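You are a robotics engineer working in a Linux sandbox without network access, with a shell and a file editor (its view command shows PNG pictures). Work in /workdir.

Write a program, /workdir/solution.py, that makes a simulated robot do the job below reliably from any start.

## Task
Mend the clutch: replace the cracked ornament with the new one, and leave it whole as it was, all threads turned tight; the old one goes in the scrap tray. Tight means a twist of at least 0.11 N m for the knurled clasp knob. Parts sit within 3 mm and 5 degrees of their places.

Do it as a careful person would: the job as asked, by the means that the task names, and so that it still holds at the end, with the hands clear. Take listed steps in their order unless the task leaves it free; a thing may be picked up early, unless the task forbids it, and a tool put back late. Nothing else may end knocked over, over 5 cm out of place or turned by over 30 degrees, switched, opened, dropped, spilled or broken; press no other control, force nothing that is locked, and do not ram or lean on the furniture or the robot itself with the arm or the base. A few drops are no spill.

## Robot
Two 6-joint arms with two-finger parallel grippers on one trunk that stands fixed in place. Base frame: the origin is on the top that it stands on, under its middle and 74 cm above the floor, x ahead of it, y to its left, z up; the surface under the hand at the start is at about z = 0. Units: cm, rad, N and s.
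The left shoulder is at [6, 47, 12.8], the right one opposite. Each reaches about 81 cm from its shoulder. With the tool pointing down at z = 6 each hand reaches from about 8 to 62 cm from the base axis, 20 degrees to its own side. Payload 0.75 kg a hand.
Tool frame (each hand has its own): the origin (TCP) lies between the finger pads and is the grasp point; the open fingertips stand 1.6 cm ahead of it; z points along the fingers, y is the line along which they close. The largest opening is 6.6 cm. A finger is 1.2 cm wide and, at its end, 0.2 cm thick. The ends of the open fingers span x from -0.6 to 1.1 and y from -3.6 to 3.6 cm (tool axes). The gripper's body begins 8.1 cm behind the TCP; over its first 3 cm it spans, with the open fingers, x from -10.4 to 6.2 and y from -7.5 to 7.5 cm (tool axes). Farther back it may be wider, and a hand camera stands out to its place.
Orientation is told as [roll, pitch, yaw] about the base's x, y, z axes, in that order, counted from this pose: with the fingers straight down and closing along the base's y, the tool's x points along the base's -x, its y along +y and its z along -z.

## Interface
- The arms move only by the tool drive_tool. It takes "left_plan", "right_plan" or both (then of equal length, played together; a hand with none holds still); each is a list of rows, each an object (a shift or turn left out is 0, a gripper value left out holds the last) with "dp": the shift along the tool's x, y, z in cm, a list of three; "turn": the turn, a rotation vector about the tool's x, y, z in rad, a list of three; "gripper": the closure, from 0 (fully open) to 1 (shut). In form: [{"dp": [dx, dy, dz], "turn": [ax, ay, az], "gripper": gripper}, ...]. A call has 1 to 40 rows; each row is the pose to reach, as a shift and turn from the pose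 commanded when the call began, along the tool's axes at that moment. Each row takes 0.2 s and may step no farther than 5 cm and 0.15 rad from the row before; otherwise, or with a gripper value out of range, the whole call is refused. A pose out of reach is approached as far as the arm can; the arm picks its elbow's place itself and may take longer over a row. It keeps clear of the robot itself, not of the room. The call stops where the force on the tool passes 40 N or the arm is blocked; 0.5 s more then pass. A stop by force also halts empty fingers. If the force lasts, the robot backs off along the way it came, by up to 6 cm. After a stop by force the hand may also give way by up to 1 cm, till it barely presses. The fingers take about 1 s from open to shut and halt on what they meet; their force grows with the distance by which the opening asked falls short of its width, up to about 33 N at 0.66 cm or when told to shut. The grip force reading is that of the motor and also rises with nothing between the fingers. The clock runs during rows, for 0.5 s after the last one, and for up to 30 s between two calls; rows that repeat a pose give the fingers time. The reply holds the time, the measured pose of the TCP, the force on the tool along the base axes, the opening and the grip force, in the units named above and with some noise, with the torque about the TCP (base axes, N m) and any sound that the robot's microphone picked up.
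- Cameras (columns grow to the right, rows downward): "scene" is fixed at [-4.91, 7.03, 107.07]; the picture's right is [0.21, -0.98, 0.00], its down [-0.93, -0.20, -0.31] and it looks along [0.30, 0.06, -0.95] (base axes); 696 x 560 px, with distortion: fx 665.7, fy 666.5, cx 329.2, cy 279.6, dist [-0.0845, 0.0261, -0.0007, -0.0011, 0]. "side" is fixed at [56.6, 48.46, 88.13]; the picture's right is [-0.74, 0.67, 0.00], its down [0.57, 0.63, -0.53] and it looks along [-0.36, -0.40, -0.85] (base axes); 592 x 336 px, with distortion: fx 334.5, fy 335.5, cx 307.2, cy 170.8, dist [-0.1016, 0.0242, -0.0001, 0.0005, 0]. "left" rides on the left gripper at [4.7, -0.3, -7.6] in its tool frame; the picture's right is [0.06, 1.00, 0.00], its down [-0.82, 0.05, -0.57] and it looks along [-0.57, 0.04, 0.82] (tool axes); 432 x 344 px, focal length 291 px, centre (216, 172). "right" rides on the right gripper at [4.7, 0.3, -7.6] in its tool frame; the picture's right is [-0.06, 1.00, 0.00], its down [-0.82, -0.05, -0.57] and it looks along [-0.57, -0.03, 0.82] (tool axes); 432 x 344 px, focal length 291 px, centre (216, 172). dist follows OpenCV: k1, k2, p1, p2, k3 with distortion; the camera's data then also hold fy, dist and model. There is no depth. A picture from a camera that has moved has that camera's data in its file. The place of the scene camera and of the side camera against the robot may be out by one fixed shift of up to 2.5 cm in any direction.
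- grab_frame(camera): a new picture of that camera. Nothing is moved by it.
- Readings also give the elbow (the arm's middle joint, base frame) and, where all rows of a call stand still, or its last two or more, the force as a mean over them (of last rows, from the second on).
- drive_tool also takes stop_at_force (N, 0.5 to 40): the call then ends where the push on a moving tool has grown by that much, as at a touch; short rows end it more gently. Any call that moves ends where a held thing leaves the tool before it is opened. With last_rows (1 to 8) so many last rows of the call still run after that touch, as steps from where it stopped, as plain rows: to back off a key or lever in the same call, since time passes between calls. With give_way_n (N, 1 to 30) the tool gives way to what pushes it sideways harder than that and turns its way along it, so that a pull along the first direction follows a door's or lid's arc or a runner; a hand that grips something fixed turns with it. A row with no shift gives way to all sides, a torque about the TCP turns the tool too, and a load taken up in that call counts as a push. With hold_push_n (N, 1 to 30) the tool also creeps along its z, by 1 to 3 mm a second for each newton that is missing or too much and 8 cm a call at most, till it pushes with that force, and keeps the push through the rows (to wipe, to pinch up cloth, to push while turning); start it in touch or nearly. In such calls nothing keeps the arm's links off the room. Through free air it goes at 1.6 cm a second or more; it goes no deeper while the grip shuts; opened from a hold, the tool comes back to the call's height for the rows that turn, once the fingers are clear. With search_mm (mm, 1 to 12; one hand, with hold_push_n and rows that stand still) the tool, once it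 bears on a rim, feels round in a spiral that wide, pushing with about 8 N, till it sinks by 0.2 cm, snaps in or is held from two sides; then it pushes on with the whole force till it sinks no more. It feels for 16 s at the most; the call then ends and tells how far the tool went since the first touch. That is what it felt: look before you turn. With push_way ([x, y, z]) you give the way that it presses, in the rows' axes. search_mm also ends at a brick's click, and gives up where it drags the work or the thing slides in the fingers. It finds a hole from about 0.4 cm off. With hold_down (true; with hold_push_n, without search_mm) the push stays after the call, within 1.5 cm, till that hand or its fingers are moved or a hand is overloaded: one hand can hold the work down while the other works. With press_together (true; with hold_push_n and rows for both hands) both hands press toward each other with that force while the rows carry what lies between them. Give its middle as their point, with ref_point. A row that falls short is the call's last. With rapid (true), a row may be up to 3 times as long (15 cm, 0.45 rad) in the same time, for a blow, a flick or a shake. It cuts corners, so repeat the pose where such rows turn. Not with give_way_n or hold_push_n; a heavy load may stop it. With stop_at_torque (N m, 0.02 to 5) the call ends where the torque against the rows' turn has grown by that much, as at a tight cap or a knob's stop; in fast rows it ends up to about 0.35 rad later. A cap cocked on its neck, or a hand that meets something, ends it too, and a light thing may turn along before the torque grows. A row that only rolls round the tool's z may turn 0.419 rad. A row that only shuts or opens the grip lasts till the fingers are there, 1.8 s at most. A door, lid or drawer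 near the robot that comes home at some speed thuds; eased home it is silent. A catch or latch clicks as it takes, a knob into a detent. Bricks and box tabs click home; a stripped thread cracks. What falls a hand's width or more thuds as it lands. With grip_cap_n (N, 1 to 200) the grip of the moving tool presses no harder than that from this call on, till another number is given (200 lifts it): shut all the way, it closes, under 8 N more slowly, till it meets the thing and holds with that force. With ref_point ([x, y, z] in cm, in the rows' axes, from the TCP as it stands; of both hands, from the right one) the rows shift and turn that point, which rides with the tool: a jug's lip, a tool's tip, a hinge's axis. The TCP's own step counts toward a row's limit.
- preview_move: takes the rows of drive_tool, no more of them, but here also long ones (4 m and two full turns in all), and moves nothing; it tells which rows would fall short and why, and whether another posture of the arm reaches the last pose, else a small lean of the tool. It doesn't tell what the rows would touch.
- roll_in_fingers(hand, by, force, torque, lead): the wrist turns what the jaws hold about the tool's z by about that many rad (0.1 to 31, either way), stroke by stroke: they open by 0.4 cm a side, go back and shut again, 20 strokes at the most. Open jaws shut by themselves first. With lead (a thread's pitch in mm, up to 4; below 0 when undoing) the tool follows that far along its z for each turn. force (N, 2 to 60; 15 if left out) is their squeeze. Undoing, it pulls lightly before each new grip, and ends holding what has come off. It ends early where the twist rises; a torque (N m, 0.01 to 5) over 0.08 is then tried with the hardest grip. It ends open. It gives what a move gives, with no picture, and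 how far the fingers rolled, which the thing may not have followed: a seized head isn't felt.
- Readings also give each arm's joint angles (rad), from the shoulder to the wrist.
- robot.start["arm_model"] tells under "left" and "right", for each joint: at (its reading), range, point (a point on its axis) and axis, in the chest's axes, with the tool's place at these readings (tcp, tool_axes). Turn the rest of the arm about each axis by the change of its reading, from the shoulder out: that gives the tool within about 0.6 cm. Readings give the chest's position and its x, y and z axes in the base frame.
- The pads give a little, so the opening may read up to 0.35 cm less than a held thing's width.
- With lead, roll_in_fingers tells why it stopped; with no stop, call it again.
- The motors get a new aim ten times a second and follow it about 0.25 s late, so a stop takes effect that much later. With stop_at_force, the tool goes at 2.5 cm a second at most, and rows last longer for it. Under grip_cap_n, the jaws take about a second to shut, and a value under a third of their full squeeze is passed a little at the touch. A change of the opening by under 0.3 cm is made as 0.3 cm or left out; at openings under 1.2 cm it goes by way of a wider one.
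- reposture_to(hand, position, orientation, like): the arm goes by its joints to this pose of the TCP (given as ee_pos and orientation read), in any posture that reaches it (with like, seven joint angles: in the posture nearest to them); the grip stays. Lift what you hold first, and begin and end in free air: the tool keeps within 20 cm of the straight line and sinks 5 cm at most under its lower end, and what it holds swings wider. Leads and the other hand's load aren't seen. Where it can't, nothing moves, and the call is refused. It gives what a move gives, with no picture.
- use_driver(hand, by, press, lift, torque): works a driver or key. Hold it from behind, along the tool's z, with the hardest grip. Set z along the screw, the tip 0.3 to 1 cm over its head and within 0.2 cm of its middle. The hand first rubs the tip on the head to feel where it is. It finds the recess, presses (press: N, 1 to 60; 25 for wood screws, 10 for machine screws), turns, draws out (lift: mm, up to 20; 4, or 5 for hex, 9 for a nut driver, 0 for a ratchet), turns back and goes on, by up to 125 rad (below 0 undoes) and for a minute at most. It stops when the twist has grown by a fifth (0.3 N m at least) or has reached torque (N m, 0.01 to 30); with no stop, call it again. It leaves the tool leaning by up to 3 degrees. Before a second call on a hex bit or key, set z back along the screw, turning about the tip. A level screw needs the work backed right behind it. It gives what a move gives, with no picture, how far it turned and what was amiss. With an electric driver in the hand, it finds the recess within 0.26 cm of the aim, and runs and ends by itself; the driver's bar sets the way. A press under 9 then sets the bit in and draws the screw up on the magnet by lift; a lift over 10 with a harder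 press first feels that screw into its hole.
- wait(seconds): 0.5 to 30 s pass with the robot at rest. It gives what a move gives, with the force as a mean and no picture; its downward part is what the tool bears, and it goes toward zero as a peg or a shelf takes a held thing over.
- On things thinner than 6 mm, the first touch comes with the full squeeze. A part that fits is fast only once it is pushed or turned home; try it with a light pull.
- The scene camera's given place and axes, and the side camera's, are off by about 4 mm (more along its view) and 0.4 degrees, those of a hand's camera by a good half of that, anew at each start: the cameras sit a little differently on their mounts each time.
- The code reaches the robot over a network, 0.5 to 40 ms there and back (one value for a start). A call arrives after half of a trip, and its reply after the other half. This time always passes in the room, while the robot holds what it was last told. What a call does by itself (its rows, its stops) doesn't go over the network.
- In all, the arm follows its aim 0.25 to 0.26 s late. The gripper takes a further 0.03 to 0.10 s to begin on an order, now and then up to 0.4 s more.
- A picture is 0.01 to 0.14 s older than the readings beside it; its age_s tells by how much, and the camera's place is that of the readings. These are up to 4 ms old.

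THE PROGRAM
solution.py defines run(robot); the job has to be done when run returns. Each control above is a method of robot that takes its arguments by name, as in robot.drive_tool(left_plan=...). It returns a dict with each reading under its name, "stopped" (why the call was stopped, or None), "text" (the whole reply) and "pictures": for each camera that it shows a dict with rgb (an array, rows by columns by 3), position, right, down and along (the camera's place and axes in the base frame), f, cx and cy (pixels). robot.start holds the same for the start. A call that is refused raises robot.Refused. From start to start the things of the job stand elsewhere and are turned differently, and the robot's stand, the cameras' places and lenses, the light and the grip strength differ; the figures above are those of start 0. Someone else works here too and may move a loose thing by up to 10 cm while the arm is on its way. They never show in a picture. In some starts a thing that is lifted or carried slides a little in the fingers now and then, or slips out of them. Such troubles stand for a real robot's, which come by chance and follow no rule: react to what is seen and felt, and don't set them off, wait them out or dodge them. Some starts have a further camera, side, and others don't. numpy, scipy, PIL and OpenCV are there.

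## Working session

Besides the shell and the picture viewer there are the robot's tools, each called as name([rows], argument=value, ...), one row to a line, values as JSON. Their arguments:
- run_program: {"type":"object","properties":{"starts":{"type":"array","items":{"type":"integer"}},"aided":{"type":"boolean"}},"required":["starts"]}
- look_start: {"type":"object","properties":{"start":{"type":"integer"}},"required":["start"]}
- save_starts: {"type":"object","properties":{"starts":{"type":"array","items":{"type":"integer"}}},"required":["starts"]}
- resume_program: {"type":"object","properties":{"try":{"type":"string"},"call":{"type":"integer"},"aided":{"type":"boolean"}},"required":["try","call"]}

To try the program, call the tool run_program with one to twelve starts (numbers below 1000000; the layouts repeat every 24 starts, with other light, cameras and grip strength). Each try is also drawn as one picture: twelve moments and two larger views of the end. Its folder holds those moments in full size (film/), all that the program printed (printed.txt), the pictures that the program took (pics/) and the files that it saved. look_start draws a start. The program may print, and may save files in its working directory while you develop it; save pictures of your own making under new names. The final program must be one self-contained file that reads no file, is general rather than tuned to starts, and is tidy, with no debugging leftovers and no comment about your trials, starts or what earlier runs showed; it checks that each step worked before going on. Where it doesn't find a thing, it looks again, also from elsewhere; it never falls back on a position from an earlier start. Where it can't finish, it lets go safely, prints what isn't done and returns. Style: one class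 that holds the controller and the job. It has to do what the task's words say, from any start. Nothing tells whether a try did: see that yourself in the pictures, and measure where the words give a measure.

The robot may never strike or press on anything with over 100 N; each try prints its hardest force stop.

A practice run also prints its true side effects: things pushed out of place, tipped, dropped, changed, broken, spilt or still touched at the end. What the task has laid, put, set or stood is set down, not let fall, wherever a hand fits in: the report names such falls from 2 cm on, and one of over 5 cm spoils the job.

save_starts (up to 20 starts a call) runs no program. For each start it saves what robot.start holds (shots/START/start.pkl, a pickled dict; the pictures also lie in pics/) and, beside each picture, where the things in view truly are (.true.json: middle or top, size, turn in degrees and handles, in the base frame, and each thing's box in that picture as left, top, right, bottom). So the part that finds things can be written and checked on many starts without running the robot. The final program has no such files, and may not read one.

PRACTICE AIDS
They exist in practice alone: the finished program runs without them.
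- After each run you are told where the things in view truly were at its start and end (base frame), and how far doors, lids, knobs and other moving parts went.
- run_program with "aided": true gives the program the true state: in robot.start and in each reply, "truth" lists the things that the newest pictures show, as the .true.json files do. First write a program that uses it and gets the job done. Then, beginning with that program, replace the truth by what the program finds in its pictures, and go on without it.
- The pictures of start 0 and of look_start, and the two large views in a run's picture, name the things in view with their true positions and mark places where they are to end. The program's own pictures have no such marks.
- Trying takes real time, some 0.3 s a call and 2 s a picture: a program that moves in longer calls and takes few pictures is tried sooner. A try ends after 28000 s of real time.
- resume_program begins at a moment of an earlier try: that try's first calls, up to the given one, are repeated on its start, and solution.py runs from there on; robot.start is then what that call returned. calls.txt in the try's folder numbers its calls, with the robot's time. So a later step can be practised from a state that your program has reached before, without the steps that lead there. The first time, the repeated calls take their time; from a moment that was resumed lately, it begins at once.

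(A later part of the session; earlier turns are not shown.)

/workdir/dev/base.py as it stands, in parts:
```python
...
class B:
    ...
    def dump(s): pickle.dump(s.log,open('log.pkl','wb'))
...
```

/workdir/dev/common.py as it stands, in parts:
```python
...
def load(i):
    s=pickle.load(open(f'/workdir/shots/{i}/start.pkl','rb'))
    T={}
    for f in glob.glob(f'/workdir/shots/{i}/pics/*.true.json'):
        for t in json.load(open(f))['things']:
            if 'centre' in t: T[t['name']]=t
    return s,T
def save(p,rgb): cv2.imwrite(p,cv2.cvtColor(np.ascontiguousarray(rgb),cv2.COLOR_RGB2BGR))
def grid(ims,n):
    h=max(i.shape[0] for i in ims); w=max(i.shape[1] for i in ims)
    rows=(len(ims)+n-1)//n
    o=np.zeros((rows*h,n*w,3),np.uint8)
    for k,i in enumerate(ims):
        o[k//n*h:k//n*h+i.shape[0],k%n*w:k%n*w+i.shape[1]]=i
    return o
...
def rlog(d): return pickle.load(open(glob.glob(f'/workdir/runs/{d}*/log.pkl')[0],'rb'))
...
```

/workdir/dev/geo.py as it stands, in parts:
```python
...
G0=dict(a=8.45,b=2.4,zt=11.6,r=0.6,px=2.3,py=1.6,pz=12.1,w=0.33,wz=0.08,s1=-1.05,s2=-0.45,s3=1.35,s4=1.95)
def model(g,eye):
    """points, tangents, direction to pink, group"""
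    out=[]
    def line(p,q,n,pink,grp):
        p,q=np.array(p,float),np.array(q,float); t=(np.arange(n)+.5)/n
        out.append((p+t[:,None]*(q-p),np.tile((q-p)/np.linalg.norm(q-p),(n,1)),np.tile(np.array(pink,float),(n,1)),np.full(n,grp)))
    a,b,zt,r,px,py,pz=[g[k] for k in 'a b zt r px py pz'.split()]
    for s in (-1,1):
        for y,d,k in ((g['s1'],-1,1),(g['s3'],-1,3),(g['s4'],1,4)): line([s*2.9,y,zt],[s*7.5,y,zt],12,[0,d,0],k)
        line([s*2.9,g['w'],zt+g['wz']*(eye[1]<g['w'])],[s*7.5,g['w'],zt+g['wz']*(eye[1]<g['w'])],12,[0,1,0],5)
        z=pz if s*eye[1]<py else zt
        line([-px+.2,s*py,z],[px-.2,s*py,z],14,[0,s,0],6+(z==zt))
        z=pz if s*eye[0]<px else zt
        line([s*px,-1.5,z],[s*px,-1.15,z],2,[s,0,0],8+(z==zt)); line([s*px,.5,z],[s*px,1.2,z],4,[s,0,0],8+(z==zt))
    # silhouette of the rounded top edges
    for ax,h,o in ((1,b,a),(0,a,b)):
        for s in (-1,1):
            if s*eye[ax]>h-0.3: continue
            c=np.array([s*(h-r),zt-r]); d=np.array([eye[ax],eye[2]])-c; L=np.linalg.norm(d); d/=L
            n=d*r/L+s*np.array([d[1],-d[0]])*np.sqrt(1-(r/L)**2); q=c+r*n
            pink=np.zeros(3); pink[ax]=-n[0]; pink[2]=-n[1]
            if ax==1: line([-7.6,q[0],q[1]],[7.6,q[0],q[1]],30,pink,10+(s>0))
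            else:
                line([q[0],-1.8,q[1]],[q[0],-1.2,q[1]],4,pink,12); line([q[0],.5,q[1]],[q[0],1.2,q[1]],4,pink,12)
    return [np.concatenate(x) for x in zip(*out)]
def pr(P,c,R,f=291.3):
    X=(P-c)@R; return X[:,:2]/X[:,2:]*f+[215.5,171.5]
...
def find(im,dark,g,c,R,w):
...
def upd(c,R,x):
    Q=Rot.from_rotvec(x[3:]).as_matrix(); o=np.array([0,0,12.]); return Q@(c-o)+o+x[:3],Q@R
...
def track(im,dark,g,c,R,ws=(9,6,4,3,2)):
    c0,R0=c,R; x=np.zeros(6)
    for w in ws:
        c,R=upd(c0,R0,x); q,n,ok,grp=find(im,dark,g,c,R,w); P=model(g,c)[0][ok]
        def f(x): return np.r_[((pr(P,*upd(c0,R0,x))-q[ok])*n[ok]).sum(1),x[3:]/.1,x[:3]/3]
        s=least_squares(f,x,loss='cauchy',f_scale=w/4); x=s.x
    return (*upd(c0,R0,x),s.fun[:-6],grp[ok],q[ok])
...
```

View /workdir/dev/h.png

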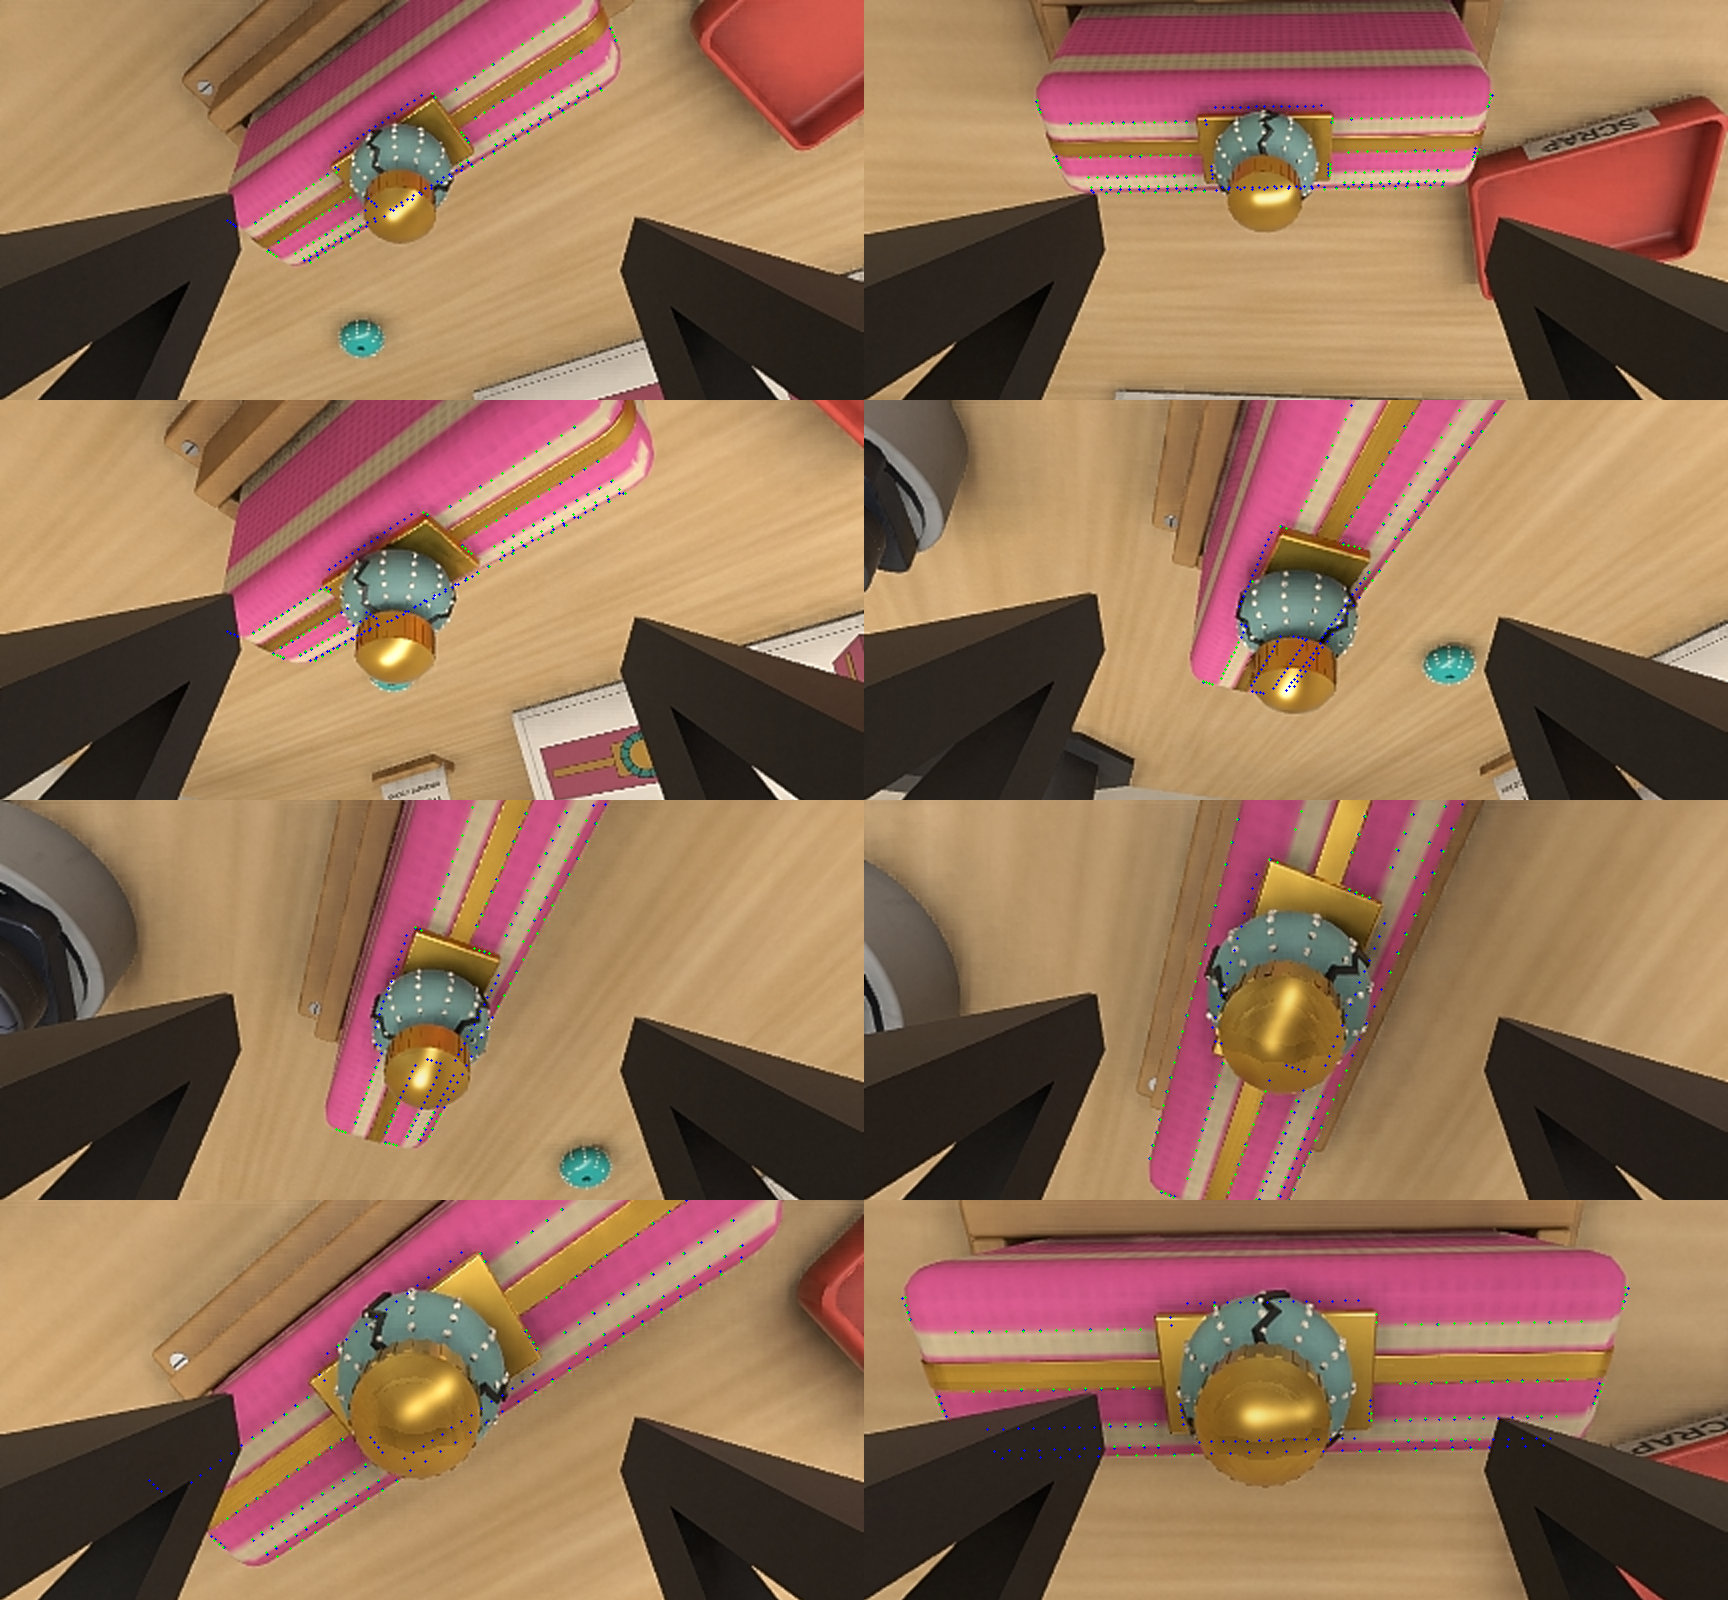

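```bash
cd /workdir/dev; cat > ba.py <<'E'
from geo import *
import geo
def ba(V,g,keys,its=(5,3,2,2)):
    g=dict(g)
    for w in its:
        H=np.zeros((len(keys),)*2); bb=np.zeros(len(keys)); allr=[]; allg=[]
        for v in V:
            v['c'],v['R'],res,grp,v['q']=track(v['im'],v['dark'],g,v['c'],v['R'],(w,))
            c,R=v['c'],v['R']; q,n,ok,grp=find(v['im'],v['dark'],g,c,R,w)
            def f(g,x): return ((pr(geo.model(g,c)[0][ok],*upd(c,R,x))-q[ok])*n[ok]).sum(1)
            r=f(g,np.zeros(6)); W=1/np.sqrt(1+(r/(w/4))**2); allr.append(r); allg.append(grp[ok])
            Jp=np.stack([(f(g,np.eye(6)[i]*1e-5)-r)/1e-5 for i in range(6)],1)*W[:,None]
            Jg=np.stack([(f({**g,k:g[k]+1e-7},np.zeros(6))-r)/1e-7 for k in keys],1)*W[:,None]
            Jg=Jg-Jp@np.linalg.lstsq(Jp,Jg,rcond=None)[0]
            H+=Jg.T@Jg; bb+=Jg.T@(r*W)
        d=-np.linalg.solve(H+np.eye(len(keys))*10,bb)
        for k,x in zip(keys,d): g[k]+=x
        r=np.concatenate(allr); gg=np.concatenate(allg)
        print(w,len(r),np.median(abs(r)).round(3),{k:round(float(x),3) for k,x in g.items()})
    print({int(k):(int((gg==k).sum()),round(float(np.median(r[gg==k])),2),round(float(np.median(abs(r[gg==k]))),2)) for k in np.unique(gg)})
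    return g
def rect(v,o,e1,e2,n1,n2,s=0.025):
    A,Bq=np.meshgrid(np.arange(n1)*s,np.arange(n2)*s); P=np.array(o)+A.reshape(-1,1)*e1+Bq.reshape(-1,1)*e2
    u=pr(P,v['c'],v['R']).reshape(n2,n1,2).astype(np.float32); return cv2.remap(v['p']['rgb'],u[...,0],u[...,1],cv2.INTER_CUBIC)
if __name__=='__main__':
    V=pickle.load(open('V.pkl','rb')); g=dict(G0,py=1.45)
    g=ba(V,g,'b zt r px py w wz s1 s3 s4'.split(),(6,5,4,3,2,2))
    pickle.dump(V,open('V.pkl','wb'))
    ims=[rect(V[i],[-9,-3,g['zt']],np.array([1,0,0]),np.array([0,1,0]),720,240) for i in (7,1,5,23)]
    ims+=[rect(V[i],[-9,-g['b'],13],np.array([1,0,0]),np.array([0,0,-1]),720,480) for i in (1,13,2,17)]
    save('h.png',np.vstack([grid(ims[:4],2),grid(ims[4:],2)]))
E
python3 ba.py
```

```text
6 10946 0.362 {'a': 8.45, 'b': 2.356, 'zt': 11.56, 'r': 0.619, 'px': 2.435, 'py': 1.365, 'pz': 12.1, 'w': 0.333, 'wz': 0.061, 's1': -1.036, 's2': -0.45, 's3': 1.277, 's4': 1.852}
5 11157 0.179 {'a': 8.45, 'b': 2.358, 'zt': 11.556, 'r': 0.59, 'px': 2.468, 'py': 1.356, 'pz': 12.1, 'w': 0.338, 'wz': 0.054, 's1': -1.036, 's2': -0.45, 's3': 1.282, 's4': 1.861}
4 11197 0.153 {'a': 8.45, 'b': 2.355, 'zt': 11.561, 'r': 0.575, 'px': 2.474, 'py': 1.351, 'pz': 12.1, 'w': 0.343, 'wz': 0.051, 's1': -1.033, 's2': -0.45, 's3': 1.286, 's4': 1.865}
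3 11234 0.142 {'a': 8.45, 'b': 2.355, 'zt': 11.561, 'r': 0.575, 'px': 2.475, 'py': 1.346, 'pz': 12.1, 'w': 0.347, 'wz': 0.049, 's1': -1.029, 's2': -0.45, 's3': 1.288, 's4': 1.868}
2 11205 0.128 {'a': 8.45, 'b': 2.355, 'zt': 11.563, 'r': 0.586, 'px': 2.475, 'py': 1.345, 'pz': 12.1, 'w': 0.348, 'wz': 0.046, 's1': -1.027, 's2': -0.45, 's3': 1.287, 's4': 1.868}
2 11223 0.123 {'a': 8.45, 'b': 2.357, 'zt': 11.563, 'r': 0.594, 'px': 2.474, 'py': 1.343, 'pz': 12.1, 'w': 0.349, 'wz': 0.044, 's1': -1.025, 's2': -0.45, 's3': 1.286, 's4': 1.869}
{1: (1781, -0.0, 0.07), 3: (1804, 0.03, 0.16), 4: (1639, -0.01, 0.23), 5: (1817, 0.01, 0.07), 6: (97, -0.2, 0.45), 7: (518, 0.08, 0.29), 8: (582, -0.03, 0.17), 9: (279, 0.04, 0.11), 10: (248, 0.05, 0.12), 11: (1630, -0.0, 0.1), 12: (828, 0.01, 0.22)}
```

View /workdir/dev/h.png

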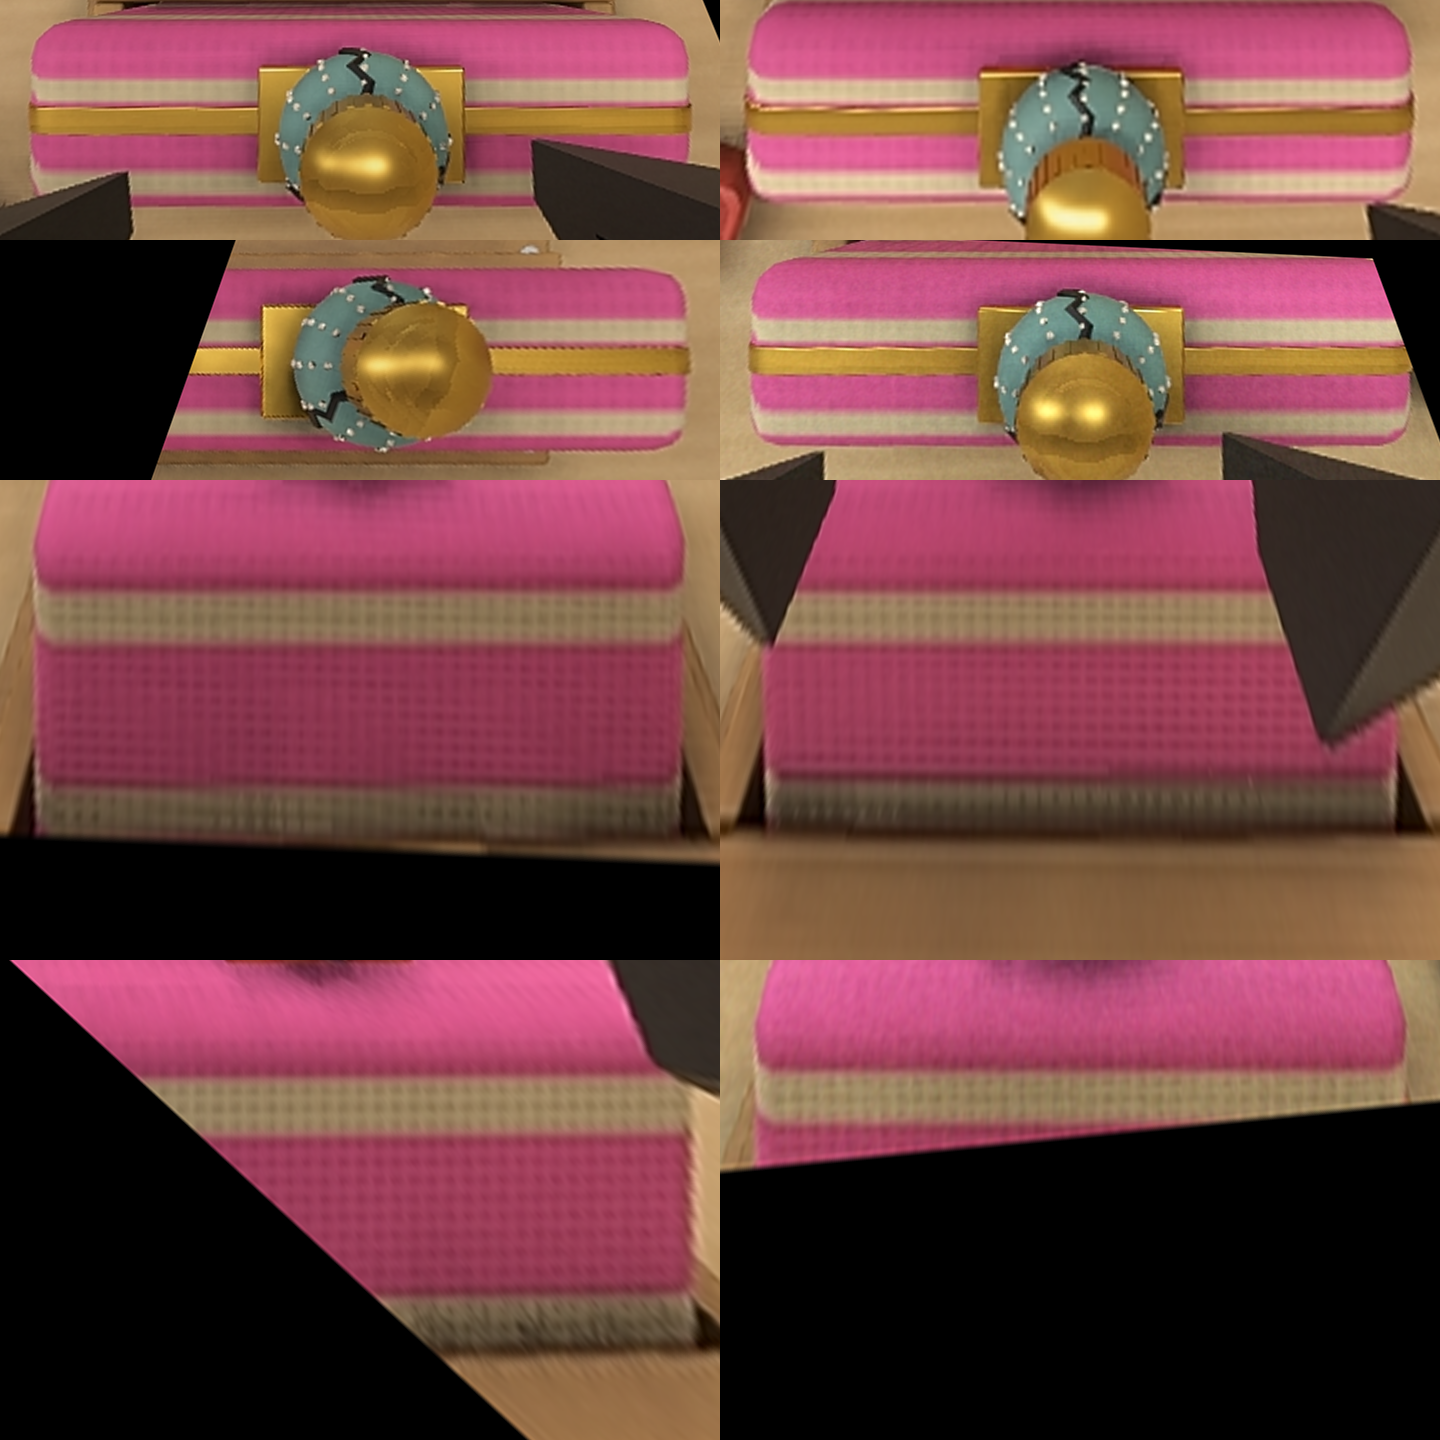

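```bash
cd /workdir/dev; python3 - <<'E'
s=open('geo.py').read()
s=s.replace("    # silhouette of the rounded top edges","""    for s in (-1,1):
        if s*eye[1]>b+1.0 and 'z1' in g:
            k='z' if s<0 else 'y'
            if k+'1' not in g: continue
            for i,d in ((1,1),(2,-1),(3,1)):
                z=g[k+str(i)]
                if (s*eye[1]-b)/(eye[2]-z)>0.13 and (i<3 or (s*eye[1]-b)/(eye[2]-z)<0.55): line([-7.5,s*b,z],[7.5,s*b,z],24,[0,0,d],20+i+(s>0)*5)
        for e in (-1,1):
            if s*eye[1]>b+2 and e*eye[0]<a-1:
                c=np.array([e*(a-r),s*(b-r)]); d=eye[:2]-c; L=np.linalg.norm(d); d/=L
                n=d*r/L+e*s*np.array([d[1],-d[0]])*np.sqrt(1-(r/L)**2); q=c+r*n
                line([q[0],q[1],8.7],[q[0],q[1],5.7],6,[-n[0],-n[1],0],30)
    # silhouette of the rounded top edges""")
open('geo.py','w').write(s)
E
cat > ba2.py <<'E'
from ba import *
V=pickle.load(open('V.pkl','rb'))
g={'a': 8.45, 'b': 2.357, 'zt': 11.563, 'r': 0.594, 'px': 2.474, 'py': 1.343, 'pz': 12.1, 'w': 0.349, 'wz': 0.044, 's1': -1.025, 's2': -0.45, 's3': 1.286, 's4': 1.869,'z1':10.25,'z2':9.0,'z3':5.3}
g=ba(V,g,'b zt r px py w wz s1 s3 s4 z1 z2 z3'.split(),(4,3,3,2,2,2))
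pickle.dump(V,open('V.pkl','wb'))
for v in V:
    C=Rot.from_euler('z',v['T']['yaw'],degrees=True).as_matrix()
    dR=Rot.from_matrix(C@v['R']@v['R0'].T@C.T).as_rotvec(degrees=True)
    m=np.array([4.7,-.3 if v['cam']=='left' else .3,-7.6]); Rt=Rot.from_euler('xyz',v['read'][v['cam']+'_orientation']).as_matrix()@np.diag([-1,1,-1])
    mc=(C@v['R0']).T@Rt@m
    dp=C@((v['c']-v['R']@mc)-(v['c0']-v['R0']@mc))
    print(v['run'][4:],v['cam'],np.round(v['read'][v['cam']+'_joint angles'],2),'dR',dR.round(1),'dTCP',dp.round(2))
E
python3 ba2.py
```

```text
4 14232 0.184 {'a': 8.45, 'b': 2.364, 'zt': 11.558, 'r': 0.662, 'px': 2.465, 'py': 1.332, 'pz': 12.1, 'w': 0.351, 'wz': 0.043, 's1': -1.015, 's2': -0.45, 's3': 1.279, 's4': 1.854, 'z1': 10.208, 'z2': 8.923, 'z3': 5.264}
3 14055 0.135 {'a': 8.45, 'b': 2.366, 'zt': 11.542, 'r': 0.671, 'px': 2.46, 'py': 1.324, 'pz': 12.1, 'w': 0.355, 'wz': 0.039, 's1': -1.01, 's2': -0.45, 's3': 1.281, 's4': 1.855, 'z1': 10.202, 'z2': 8.908, 'z3': 5.21}
3 13887 0.13 {'a': 8.45, 'b': 2.364, 'zt': 11.531, 'r': 0.667, 'px': 2.459, 'py': 1.321, 'pz': 12.1, 'w': 0.357, 'wz': 0.039, 's1': -1.008, 's2': -0.45, 's3': 1.282, 's4': 1.857, 'z1': 10.193, 'z2': 8.895, 'z3': 5.189}
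2 13832 0.118 {'a': 8.45, 'b': 2.364, 'zt': 11.506, 'r': 0.662, 'px': 2.456, 'py': 1.317, 'pz': 12.1, 'w': 0.362, 'wz': 0.034, 's1': -1.004, 's2': -0.45, 's3': 1.285, 's4': 1.862, 'z1': 10.176, 'z2': 8.874, 'z3': 5.14}
2 13794 0.115 {'a': 8.45, 'b': 2.364, 'zt': 11.49, 'r': 0.658, 'px': 2.453, 'py': 1.314, 'pz': 12.1, 'w': 0.365, 'wz': 0.034, 's1': -1.002, 's2': -0.45, 's3': 1.287, 's4': 1.865, 'z1': 10.164, 'z2': 8.859, 'z3': 5.118}
2 13816 0.112 {'a': 8.45, 'b': 2.364, 'zt': 11.477, 'r': 0.653, 'px': 2.452, 'py': 1.312, 'pz': 12.1, 'w': 0.367, 'wz': 0.034, 's1': -1.0, 's2': -0.45, 's3': 1.289, 's4': 1.867, 'z1': 10.152, 'z2': 8.846, 'z3': 5.1}
{1: (1764, -0.01, 0.07), 3: (1790, 0.01, 0.12), 4: (1634, 0.03, 0.28), 5: (1802, 0.01, 0.07), 6: (82, -0.4, 0.53), 7: (486, 0.11, 0.34), 8: (553, -0.05, 0.15), 9: (256, 0.04, 0.12), 10: (242, -0.03, 0.07), 11: (1617, -0.01, 0.1), 12: (821, 0.0, 0.27), 21: (1115, 0.0, 0.07), 22: (962, -0.02, 0.09), 23: (322, -0.02, 0.09), 30: (370, -0.05, 0.17)}
start0 left [ 1.51 -0.21  0.    1.74 -0.29  1.42  0.91] dR [ 2.4  2.4 -3.2] dTCP [ 0.41  0.94 -0.31]
start0 left [ 1.55  0.04  0.    1.45 -0.3   1.64  1.52] dR [ 2.4  3.  -3.3] dTCP [ 0.53  1.01 -0.22]
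start0 left [ 1.63 -0.38  0.    2.1  -0.52  1.08  1.08] dR [ 3.1  1.  -1.9] dTCP [ 0.69  1.14 -0.53]
start0 left [ 1.23 -0.48  0.    2.25  0.01  0.78 -0.02] dR [ 1.   0.8 -2.8] dTCP [ 0.37  0.72 -0.33]
start0 left [ 1.22 -0.26  0.    1.91  0.01  1.19 -0.02] dR [ 0.3  2.6 -3.6] dTCP [ 0.3   0.75 -0.18]
start0 left [ 1.23  0.13  0.    1.55 -0.    1.46 -0.  ] dR [-0.1  4.4 -3.6] dTCP [ 0.35  0.61 -0.13]
start0 left [1.23 0.13 0.   1.56 0.   1.45 0.62] dR [ 0.2  3.1 -3.5] dTCP [ 0.34  0.59 -0.11]
start0 left [1.23 0.13 0.   1.57 0.   1.45 1.22] dR [ 0.2  3.4 -3.4] dTCP [ 0.41  0.73 -0.08]
start0 left [1.23 0.12 0.   1.58 0.   1.45 1.64] dR [ 0.1  3.1 -3.4] dTCP [ 0.41  0.85 -0.08]
start0 left [ 1.23  0.12  0.    1.58  0.    1.44 -0.61] dR [ 0.4  5.6 -3.5] dTCP [ 0.42  0.61 -0.01]
start0 left [ 1.23  0.12  0.    1.57  0.    1.44 -0.01] dR [-0.2  4.4 -3.6] dTCP [ 0.38  0.65 -0.13]
start0 left [1.23 0.12 0.   1.57 0.   1.45 1.23] dR [ 0.2  3.2 -3.5] dTCP [ 0.39  0.74 -0.07]
start0 left [1.3  0.1  0.   1.59 0.   1.46 1.3 ] dR [ 0.3  3.1 -3.5] dTCP [ 0.37  0.79 -0.03]
start0 left [ 1.36  0.06  0.    1.61 -0.    1.46  1.36] dR [ 0.7  3.2 -3.4] dTCP [ 0.37  0.8  -0.04]
start0 left [1.21 0.03 0.   1.66 0.   1.45 1.21] dR [-0.1  3.6 -3.5] dTCP [ 0.37  0.74 -0.01]
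start0 left [1.25 0.19 0.   1.45 0.   1.5  1.25] dR [ 0.1  3.2 -3.6] dTCP [ 0.44  0.81 -0.06]
start16 left [ 1.29  0.2   0.    1.25 -0.25  1.44  0.74] dR [ 4.1 -1.6  0.2] dTCP [ 0.65  1.31 -0.06]
start16 left [ 1.34  0.49  0.    0.78 -0.3   1.78  1.26] dR [ 3.9 -1.5  0.8] dTCP [0.39 1.06 0.04]
start16 left [ 1.36  0.02  0.    1.71 -0.44  0.98  0.87] dR [ 3.7 -2.2 -0.1] dTCP [ 0.83  1.41 -0.32]
start16 left [ 1.11 -0.04  0.    1.84 -0.    0.75 -0.01] dR [ 4.1 -0.9 -1.4] dTCP [ 0.68  1.37 -0.84]
start16 left [ 1.11  0.17  0.    1.4   0.    1.26 -0.01] dR [ 3.9 -0.6 -1. ] dTCP [ 0.87  1.51 -0.37]
start16 left [1.11 0.69 0.   0.68 0.   1.78 0.  ] dR [ 4.  -0.6 -0.3] dTCP [ 0.82  1.27 -0.07]
start16 left [1.11 0.68 0.   0.74 0.   1.75 0.55] dR [ 4.9 -0.9 -0.2] dTCP [ 0.61  1.17 -0.03]
start16 left [1.11 0.64 0.   0.77 0.   1.73 1.11] dR [ 4.4 -0.9 -0.4] dTCP [ 0.43  1.12 -0.06]
start16 left [1.11 0.64 0.   0.76 0.   1.73 1.48] dR [ 4.3 -1.1 -0.4] dTCP [ 0.33  1.06 -0.11]
start16 left [ 1.11  0.64  0.    0.74  0.    1.74 -0.55] dR [ 3.5  2.6 -0.4] dTCP [ 1.41  1.14 -0.3 ]
start16 left [ 1.11  0.65  0.    0.74 -0.    1.75 -0.01] dR [ 4.  -0.6 -0.4] dTCP [ 0.85  1.26 -0.05]
start16 left [1.11 0.65 0.   0.75 0.   1.74 1.11] dR [ 4.2 -1.2 -0.4] dTCP [ 0.39  1.16 -0.04]
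start16 left [1.16 0.6  0.   0.84 0.   1.72 1.17] dR [ 4.4 -1.2 -0.5] dTCP [ 0.45  1.16 -0.04]
start16 left [ 1.21  0.54  0.    0.92 -0.    1.69  1.21] dR [ 4.3 -1.4 -0.5] dTCP [ 0.45  1.15 -0.01]
start16 left [1.09 0.51 0.   0.97 0.   1.66 1.09] dR [ 4.5 -0.7 -0.6] dTCP [0.46 1.08 0.02]
start16 left [1.13 0.88 0.   0.26 0.   1.98 1.13] dR [6.3 0.  0.3] dTCP [-0.04  1.82 -1.45]
start16 right [ 1.29  0.21  0.    1.24 -0.24  1.45  0.73] dR [-2.8 -3.3  3.8] dTCP [0.37 0.51 0.03]
start16 right [ 1.34  0.5   0.    0.77 -0.3   1.79  1.26] dR [-2.2 -2.4  3.5] dTCP [ 0.4   0.24 -0.02]
start16 right [ 1.37  0.02  0.    1.72 -0.45  0.98  0.87] dR [-2.8 -4.3  4.3] dTCP [0.15 0.58 0.17]
start16 right [ 1.11 -0.04  0.    1.84  0.01  0.74 -0.02] dR [-2.8 -4.5  4.9] dTCP [-0.02  0.48 -0.31]
start16 right [1.11 0.18 0.   1.4  0.   1.27 0.  ] dR [-2.  -4.   4.6] dTCP [ 0.19  0.29 -0.43]
start16 right [1.12 0.68 0.   0.69 0.   1.77 0.  ] dR [-2.2 -3.3  3.9] dTCP [ 0.09  0.5  -0.58]
start16 right [1.12 0.68 0.   0.74 0.   1.74 0.54] dR [-1.7 -2.7  4.3] dTCP [ 0.27  0.35 -0.56]
start16 right [1.12 0.65 0.   0.75 0.   1.74 1.11] dR [-1.8 -2.9  4.2] dTCP [ 0.32  0.19 -0.51]
start16 right [ 1.12  0.64  0.    0.77 -0.    1.73  1.49] dR [-1.9 -2.8  4.2] dTCP [ 0.36  0.06 -0.48]
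start16 right [ 1.12  0.64  0.    0.75  0.    1.75 -0.55] dR [-1.7 -0.9  4.1] dTCP [ 0.23  0.44 -0.57]
start16 right [ 1.12  0.64  0.    0.74  0.    1.74 -0.01] dR [-2.1 -3.4  4. ] dTCP [ 0.07  0.48 -0.56]
start16 right [1.12 0.66 0.   0.74 0.   1.74 1.11] dR [-1.8 -2.9  4.2] dTCP [ 0.33  0.19 -0.52]
start16 right [1.16 0.6  0.   0.85 0.   1.71 1.17] dR [-1.7 -2.6  4.3] dTCP [ 0.37  0.17 -0.52]
start16 right [ 1.21  0.55  0.    0.9  -0.    1.7   1.2 ] dR [-1.5 -2.7  4.4] dTCP [ 0.37  0.18 -0.46]
start16 right [1.14 0.88 0.   0.25 0.   1.99 1.15] dR [-1.5 -2.3  3.4] dTCP [ 0.2   0.04 -0.61]
start16 right [1.09 0.52 0.   0.97 0.   1.66 1.09] dR [-1.9 -2.9  4.4] dTCP [ 0.4   0.2  -0.46]
start21 left [ 1.29  0.19  0.    1.26 -0.25  1.44  0.73] dR [0.8 2.4 0.4] dTCP [-0.2   1.21  0.22]
start21 left [ 1.34  0.5   0.    0.77 -0.3   1.79  1.26] dR [0.9 2.7 0.1] dTCP [-0.2   0.9   0.26]
start21 left [ 1.36  0.02  0.    1.7  -0.44  0.99  0.87] dR [0.8 2.  1.3] dTCP [ 0.02  1.4  -0.12]
start21 left [ 1.11 -0.04  0.    1.85 -0.    0.74  0.  ] dR [0.1 2.2 0.7] dTCP [ 0.14  1.29 -0.02]
start21 left [ 1.11  0.18  0.    1.39  0.01  1.28 -0.01] dR [-0.4  1.9  0. ] dTCP [-0.04  1.33  0.23]
start21 left [ 1.11  0.68  0.    0.69  0.    1.78 -0.  ] dR [-0.2  2.5 -0.4] dTCP [0.16 1.08 0.51]
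start21 left [1.11 0.68 0.   0.73 0.   1.74 0.55] dR [ 0.5  2.6 -0.1] dTCP [-0.01  0.88  0.57]
start21 left [1.11 0.64 0.   0.77 0.   1.73 1.11] dR [ 0.3  2.5 -0.2] dTCP [-0.13  0.8   0.53]
start21 left [1.11 0.64 0.   0.77 0.   1.74 1.48] dR [ 0.1  2.6 -0.3] dTCP [-0.16  0.73  0.54]
start21 left [ 1.12  0.64  0.    0.75 -0.    1.74 -0.54] dR [-0.6  5.  -0.2] dTCP [0.66 1.12 0.39]
start21 left [ 1.12  0.64  0.    0.75  0.    1.74 -0.02] dR [-0.2  2.4 -0.3] dTCP [0.16 1.09 0.5 ]
start21 left [1.12 0.65 0.   0.75 0.   1.74 1.11] dR [ 0.3  2.6 -0.2] dTCP [-0.12  0.81  0.54]
start21 left [ 1.17  0.61  0.    0.82 -0.    1.73  1.17] dR [ 0.4  2.6 -0.1] dTCP [-0.13  0.81  0.59]
start21 left [ 1.21  0.53  0.    0.93 -0.    1.68  1.2 ] dR [ 0.6  2.7 -0. ] dTCP [-0.15  0.79  0.6 ]
start21 left [1.09 0.51 0.   0.97 0.01 1.67 1.1 ] dR [ 0.3  2.7 -0. ] dTCP [-0.14  0.76  0.59]
start21 left [ 1.13  0.87  0.    0.28 -0.    1.98  1.13] dR [ 0.2  2.5 -0.8] dTCP [-0.08  0.94  0.55]
start21 right [ 1.29  0.2   0.    1.25 -0.24  1.44  0.73] dR [-0.9  0.7  0.5] dTCP [ 0.36 -0.75  0.02]
start21 right [ 1.34  0.5   0.    0.77 -0.3   1.78  1.26] dR [-0.9  1.1  0.7] dTCP [ 0.31 -0.84  0.07]
start21 right [ 1.36  0.02  0.    1.7  -0.44  0.99  0.86] dR [-0.8  0.2  0.1] dTCP [ 0.42 -0.88 -0.05]
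start21 right [ 1.11 -0.05  0.    1.85  0.01  0.74 -0.02] dR [-0.4  0.4  0.7] dTCP [ 0.42 -0.6  -0.19]
start21 right [ 1.11  0.18  0.    1.4   0.    1.27 -0.01] dR [0.1 0.5 1. ] dTCP [ 0.36 -0.72 -0.11]
start21 right [1.12 0.68 0.   0.7  0.   1.76 0.  ] dR [-0.1  1.   1.1] dTCP [ 0.4  -0.53  0.01]
start21 right [1.12 0.68 0.   0.73 0.   1.75 0.55] dR [-0.7  0.9  0.9] dTCP [ 0.32 -0.57  0.04]
start21 right [1.11 0.65 0.   0.75 0.   1.75 1.11] dR [-0.6  0.8  1. ] dTCP [ 0.2  -0.67  0.04]
start21 right [1.11 0.64 0.   0.77 0.   1.73 1.48] dR [-0.5  1.   1.1] dTCP [ 0.14 -0.73  0.04]
start21 right [ 1.11  0.64  0.    0.76  0.    1.74 -0.55] dR [0.4 3.4 1. ] dTCP [ 0.66 -0.48 -0.08]
start21 right [ 1.12  0.65  0.    0.74 -0.    1.74 -0.01] dR [-0.1  1.   1.1] dTCP [ 0.39 -0.55  0.01]
start21 right [1.12 0.65 0.   0.75 0.   1.74 1.11] dR [-0.6  0.6  1. ] dTCP [ 0.18 -0.7   0.04]
start21 right [1.16 0.6  0.   0.84 0.   1.72 1.17] dR [-0.6  1.   1. ] dTCP [ 0.23 -0.72  0.08]
start21 right [1.2  0.55 0.   0.89 0.   1.7  1.21] dR [-0.6  0.9  1. ] dTCP [ 0.18 -0.72  0.1 ]
start21 right [ 1.15  0.88  0.    0.26 -0.    1.99  1.15] dR [-0.4  0.7  1.2] dTCP [ 0.18 -0.85  0.02]
start21 right [1.09 0.51 0.   0.99 0.   1.65 1.09] dR [-0.4  1.4  1. ] dTCP [ 0.24 -0.72  0.09]
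start10 left [ 1.22 -0.12  0.    1.64 -0.24  1.36  0.72] dR [-2.8  1.7  1. ] dTCP [-0.8  -0.47  0.24]
start10 left [ 1.29  0.1   0.    1.38 -0.29  1.58  1.28] dR [-3.1  1.7  0.7] dTCP [-0.77 -0.49  0.07]
start10 left [ 1.32 -0.27  0.    2.01 -0.46  0.98  0.89] dR [-2.7  2.4  1. ] dTCP [-1.05 -0.3   0.23]
start10 left [ 1.01 -0.33  0.    2.13  0.01  0.74 -0.02] dR [-3.1  1.   1.7] dTCP [-0.56 -0.02  0.44]
start10 left [ 1.01 -0.12  0.    1.76  0.    1.19 -0.01] dR [-3.3  1.   1.4] dTCP [-0.58 -0.17  0.32]
start10 left [ 1.01  0.28  0.    1.35  0.    1.51 -0.  ] dR [-2.9  0.6  1.6] dTCP [-0.52 -0.44  0.14]
start10 left [1.01 0.28 0.   1.35 0.   1.51 0.5 ] dR [-3.   0.5  1.6] dTCP [-0.57 -0.5   0.16]
start10 left [1.01 0.28 0.   1.36 0.   1.51 1.  ] dR [-3.   0.6  1.5] dTCP [-0.54 -0.54  0.16]
start10 left [1.01 0.27 0.   1.37 0.   1.5  1.35] dR [-3.2  0.8  1.6] dTCP [-0.5  -0.55  0.18]
start10 left [ 1.01  0.27  0.    1.37  0.    1.51 -0.49] dR [-3.4  1.5  1.6] dTCP [-0.33 -0.32  0.11]
start10 left [ 1.02  0.27  0.    1.37 -0.    1.51 -0.02] dR [-3.5  0.2  1.4] dTCP [-0.51 -0.4   0.08]
start10 left [1.02 0.27 0.   1.36 0.   1.51 1.01] dR [-3.1  0.8  1.6] dTCP [-0.53 -0.55  0.17]
start10 left [1.06 0.21 0.   1.41 0.   1.51 1.07] dR [-3.1  1.1  1.6] dTCP [-0.56 -0.59  0.2 ]
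start10 left [ 1.12  0.18  0.    1.46 -0.    1.49  1.12] dR [-2.9  1.1  1.6] dTCP [-0.69 -0.61  0.25]
start10 left [0.98 0.18 0.   1.47 0.   1.49 0.99] dR [-2.9  0.8  1.7] dTCP [-0.5  -0.6   0.17]
start10 left [1.05 0.34 0.   1.22 0.   1.58 1.04] dR [-3.2  0.9  1.4] dTCP [-0.56 -0.51  0.18]
```

```bash
cd /workdir/dev; cat > kin.py <<'E'
from common import *
from scipy.spatial.transform import Rotation as Rot
R0=np.diag([-1.,1,-1])
def fk(m,q):
    R=np.eye(3); t=np.array([0,0,12.8]); A=[];P=[]
    for i in range(7):
        a=np.array(m['axis'][i],float); p=np.array(m['point'][i],float)
        if not a.any(): continue
        a/=np.linalg.norm(a); A.append(R@a); P.append(R@p+t)
        Q=Rot.from_rotvec(a*(q[i]-m['at'][i])).as_matrix(); t=t+R@(p-Q@p); R=R@Q
    return R@m['tcp']+t,R@np.array(m['tool_axes']).T,np.array(A),np.array(P)
if __name__=='__main__':
    for d in ('008_start16',):
        m=load(16)[0]['arm_model']
        for t,r in rlog(d)[::3]:
            if t=='grab': continue
            for h in ('left','right'):
                p,R,A,P=fk(m[h],r[h+'_joint angles']); Rr=Rot.from_euler('xyz',r[h+'_orientation']).as_matrix()@R0
                print(h,(p-r[h+'_ee_pos']).round(2),Rot.from_matrix(R@Rr.T).as_rotvec(degrees=True).round(2),end=' ')
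            print()
    # camera mount as told
    L=rlog('008_start16'); last=None; M={'left':[],'right':[]}
    for d in ('008_start16','008_start21','008_start0'):
      M={'left':[],'right':[]}
      for t,r in rlog(d):
        if t!='grab': last=r; continue
        for h,p in r['pictures'].items():
            Rr=Rot.from_euler('xyz',last[h+'_orientation']).as_matrix()@R0
            M[h].append(np.r_[Rr.T@(p['position']-last[h+'_ee_pos']),Rr.T@p['right'],Rr.T@p['along'],p['f']])
      for h in M:
        if M[h]: print(h,np.mean(M[h],0).round(4),np.std(M[h],0).round(3))
E
python3 kin.py
```

```text
left [-0.    0.    0.02] [ 0.03 -0.02 -0.05] right [-0.01  0.03  0.01] [-0.05 -0.02  0.  ] 
left [ 0.01 -0.02 -0.  ] [0.03 0.02 0.05] right [ 0.01 -0.01  0.03] [-0.03 -0.06 -0.02] 
left [-0.   -0.   -0.04] [ 0.04  0.02 -0.02] right [ 0.   -0.01 -0.02] [-0.07  0.05 -0.02] 
left [ 0.02  0.   -0.  ] [-0.04  0.03  0.04] right [-0.01 -0.01  0.04] [-0.03 -0.06 -0.02] 
left [ 0.02 -0.02  0.02] [-0.16 -0.    0.02] right [-0.02 -0.05  0.04] [-0.03 -0.06 -0.02] 
left [ 0.02 -0.   -0.03] [ 0.01 -0.02  0.02] right [-0.   -0.    0.02] [-0.03 -0.06 -0.02] 
left [ 0.01  0.   -0.01] [0.08 0.07 0.01] right [-0.03  0.01 -0.01] [0.02 0.08 0.16] 
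left [-0.02 -0.01 -0.01] [ 0.08  0.01 -0.1 ] right [ 0.01  0.02 -0.01] [ 0.02 -0.01  0.07] 
left [ 0.01  0.01 -0.01] [ 0.08  0.01 -0.04] right [-0.01  0.02  0.02] [ 0.1   0.03 -0.01] 
left [-0.01  0.01  0.01] [ 0.08  0.01 -0.04] right [0.01 0.02 0.01] [ 0.03 -0.04  0.04] 
left [ 0. -0. -0.] [ 0.08  0.01 -0.04] right [0.01 0.02 0.03] [ 0.07 -0.07 -0.  ] 
left [ 4.6432e+00 -2.9110e-01 -7.6474e+00  6.0600e-02  9.9820e-01 -8.0000e-04
 -5.7460e-01  3.5600e-02  8.1770e-01  2.9130e+02] [0.029 0.026 0.021 0.001 0.    0.001 0.001 0.001 0.    0.   ]
right [ 4.6904e+00  2.8780e-01 -7.5973e+00 -5.8800e-02  9.9830e-01 -5.0000e-04
 -5.7530e-01 -3.3400e-02  8.1730e-01  2.9130e+02] [0.02  0.015 0.023 0.001 0.    0.001 0.    0.001 0.    0.   ]
left [ 4.6538e+00 -3.0700e-01 -7.6565e+00  6.0600e-02  9.9810e-01 -0.0000e+00
 -5.7410e-01  3.4800e-02  8.1810e-01  2.9130e+02] [0.029 0.028 0.021 0.001 0.    0.001 0.    0.001 0.    0.   ]
right [ 4.6835e+00  2.9300e-01 -7.5844e+00 -5.8900e-02  9.9820e-01  0.0000e+00
 -5.7410e-01 -3.3900e-02  8.1810e-01  2.9130e+02] [0.015 0.016 0.015 0.001 0.    0.001 0.001 0.001 0.    0.   ]
left [ 4.7226e+00 -3.0160e-01 -7.6760e+00  5.9300e-02  9.9820e-01  6.0000e-04
 -5.7420e-01  3.3600e-02  8.1810e-01  2.9130e+02] [0.043 0.031 0.013 0.    0.    0.001 0.001 0.001 0.    0.   ]
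```

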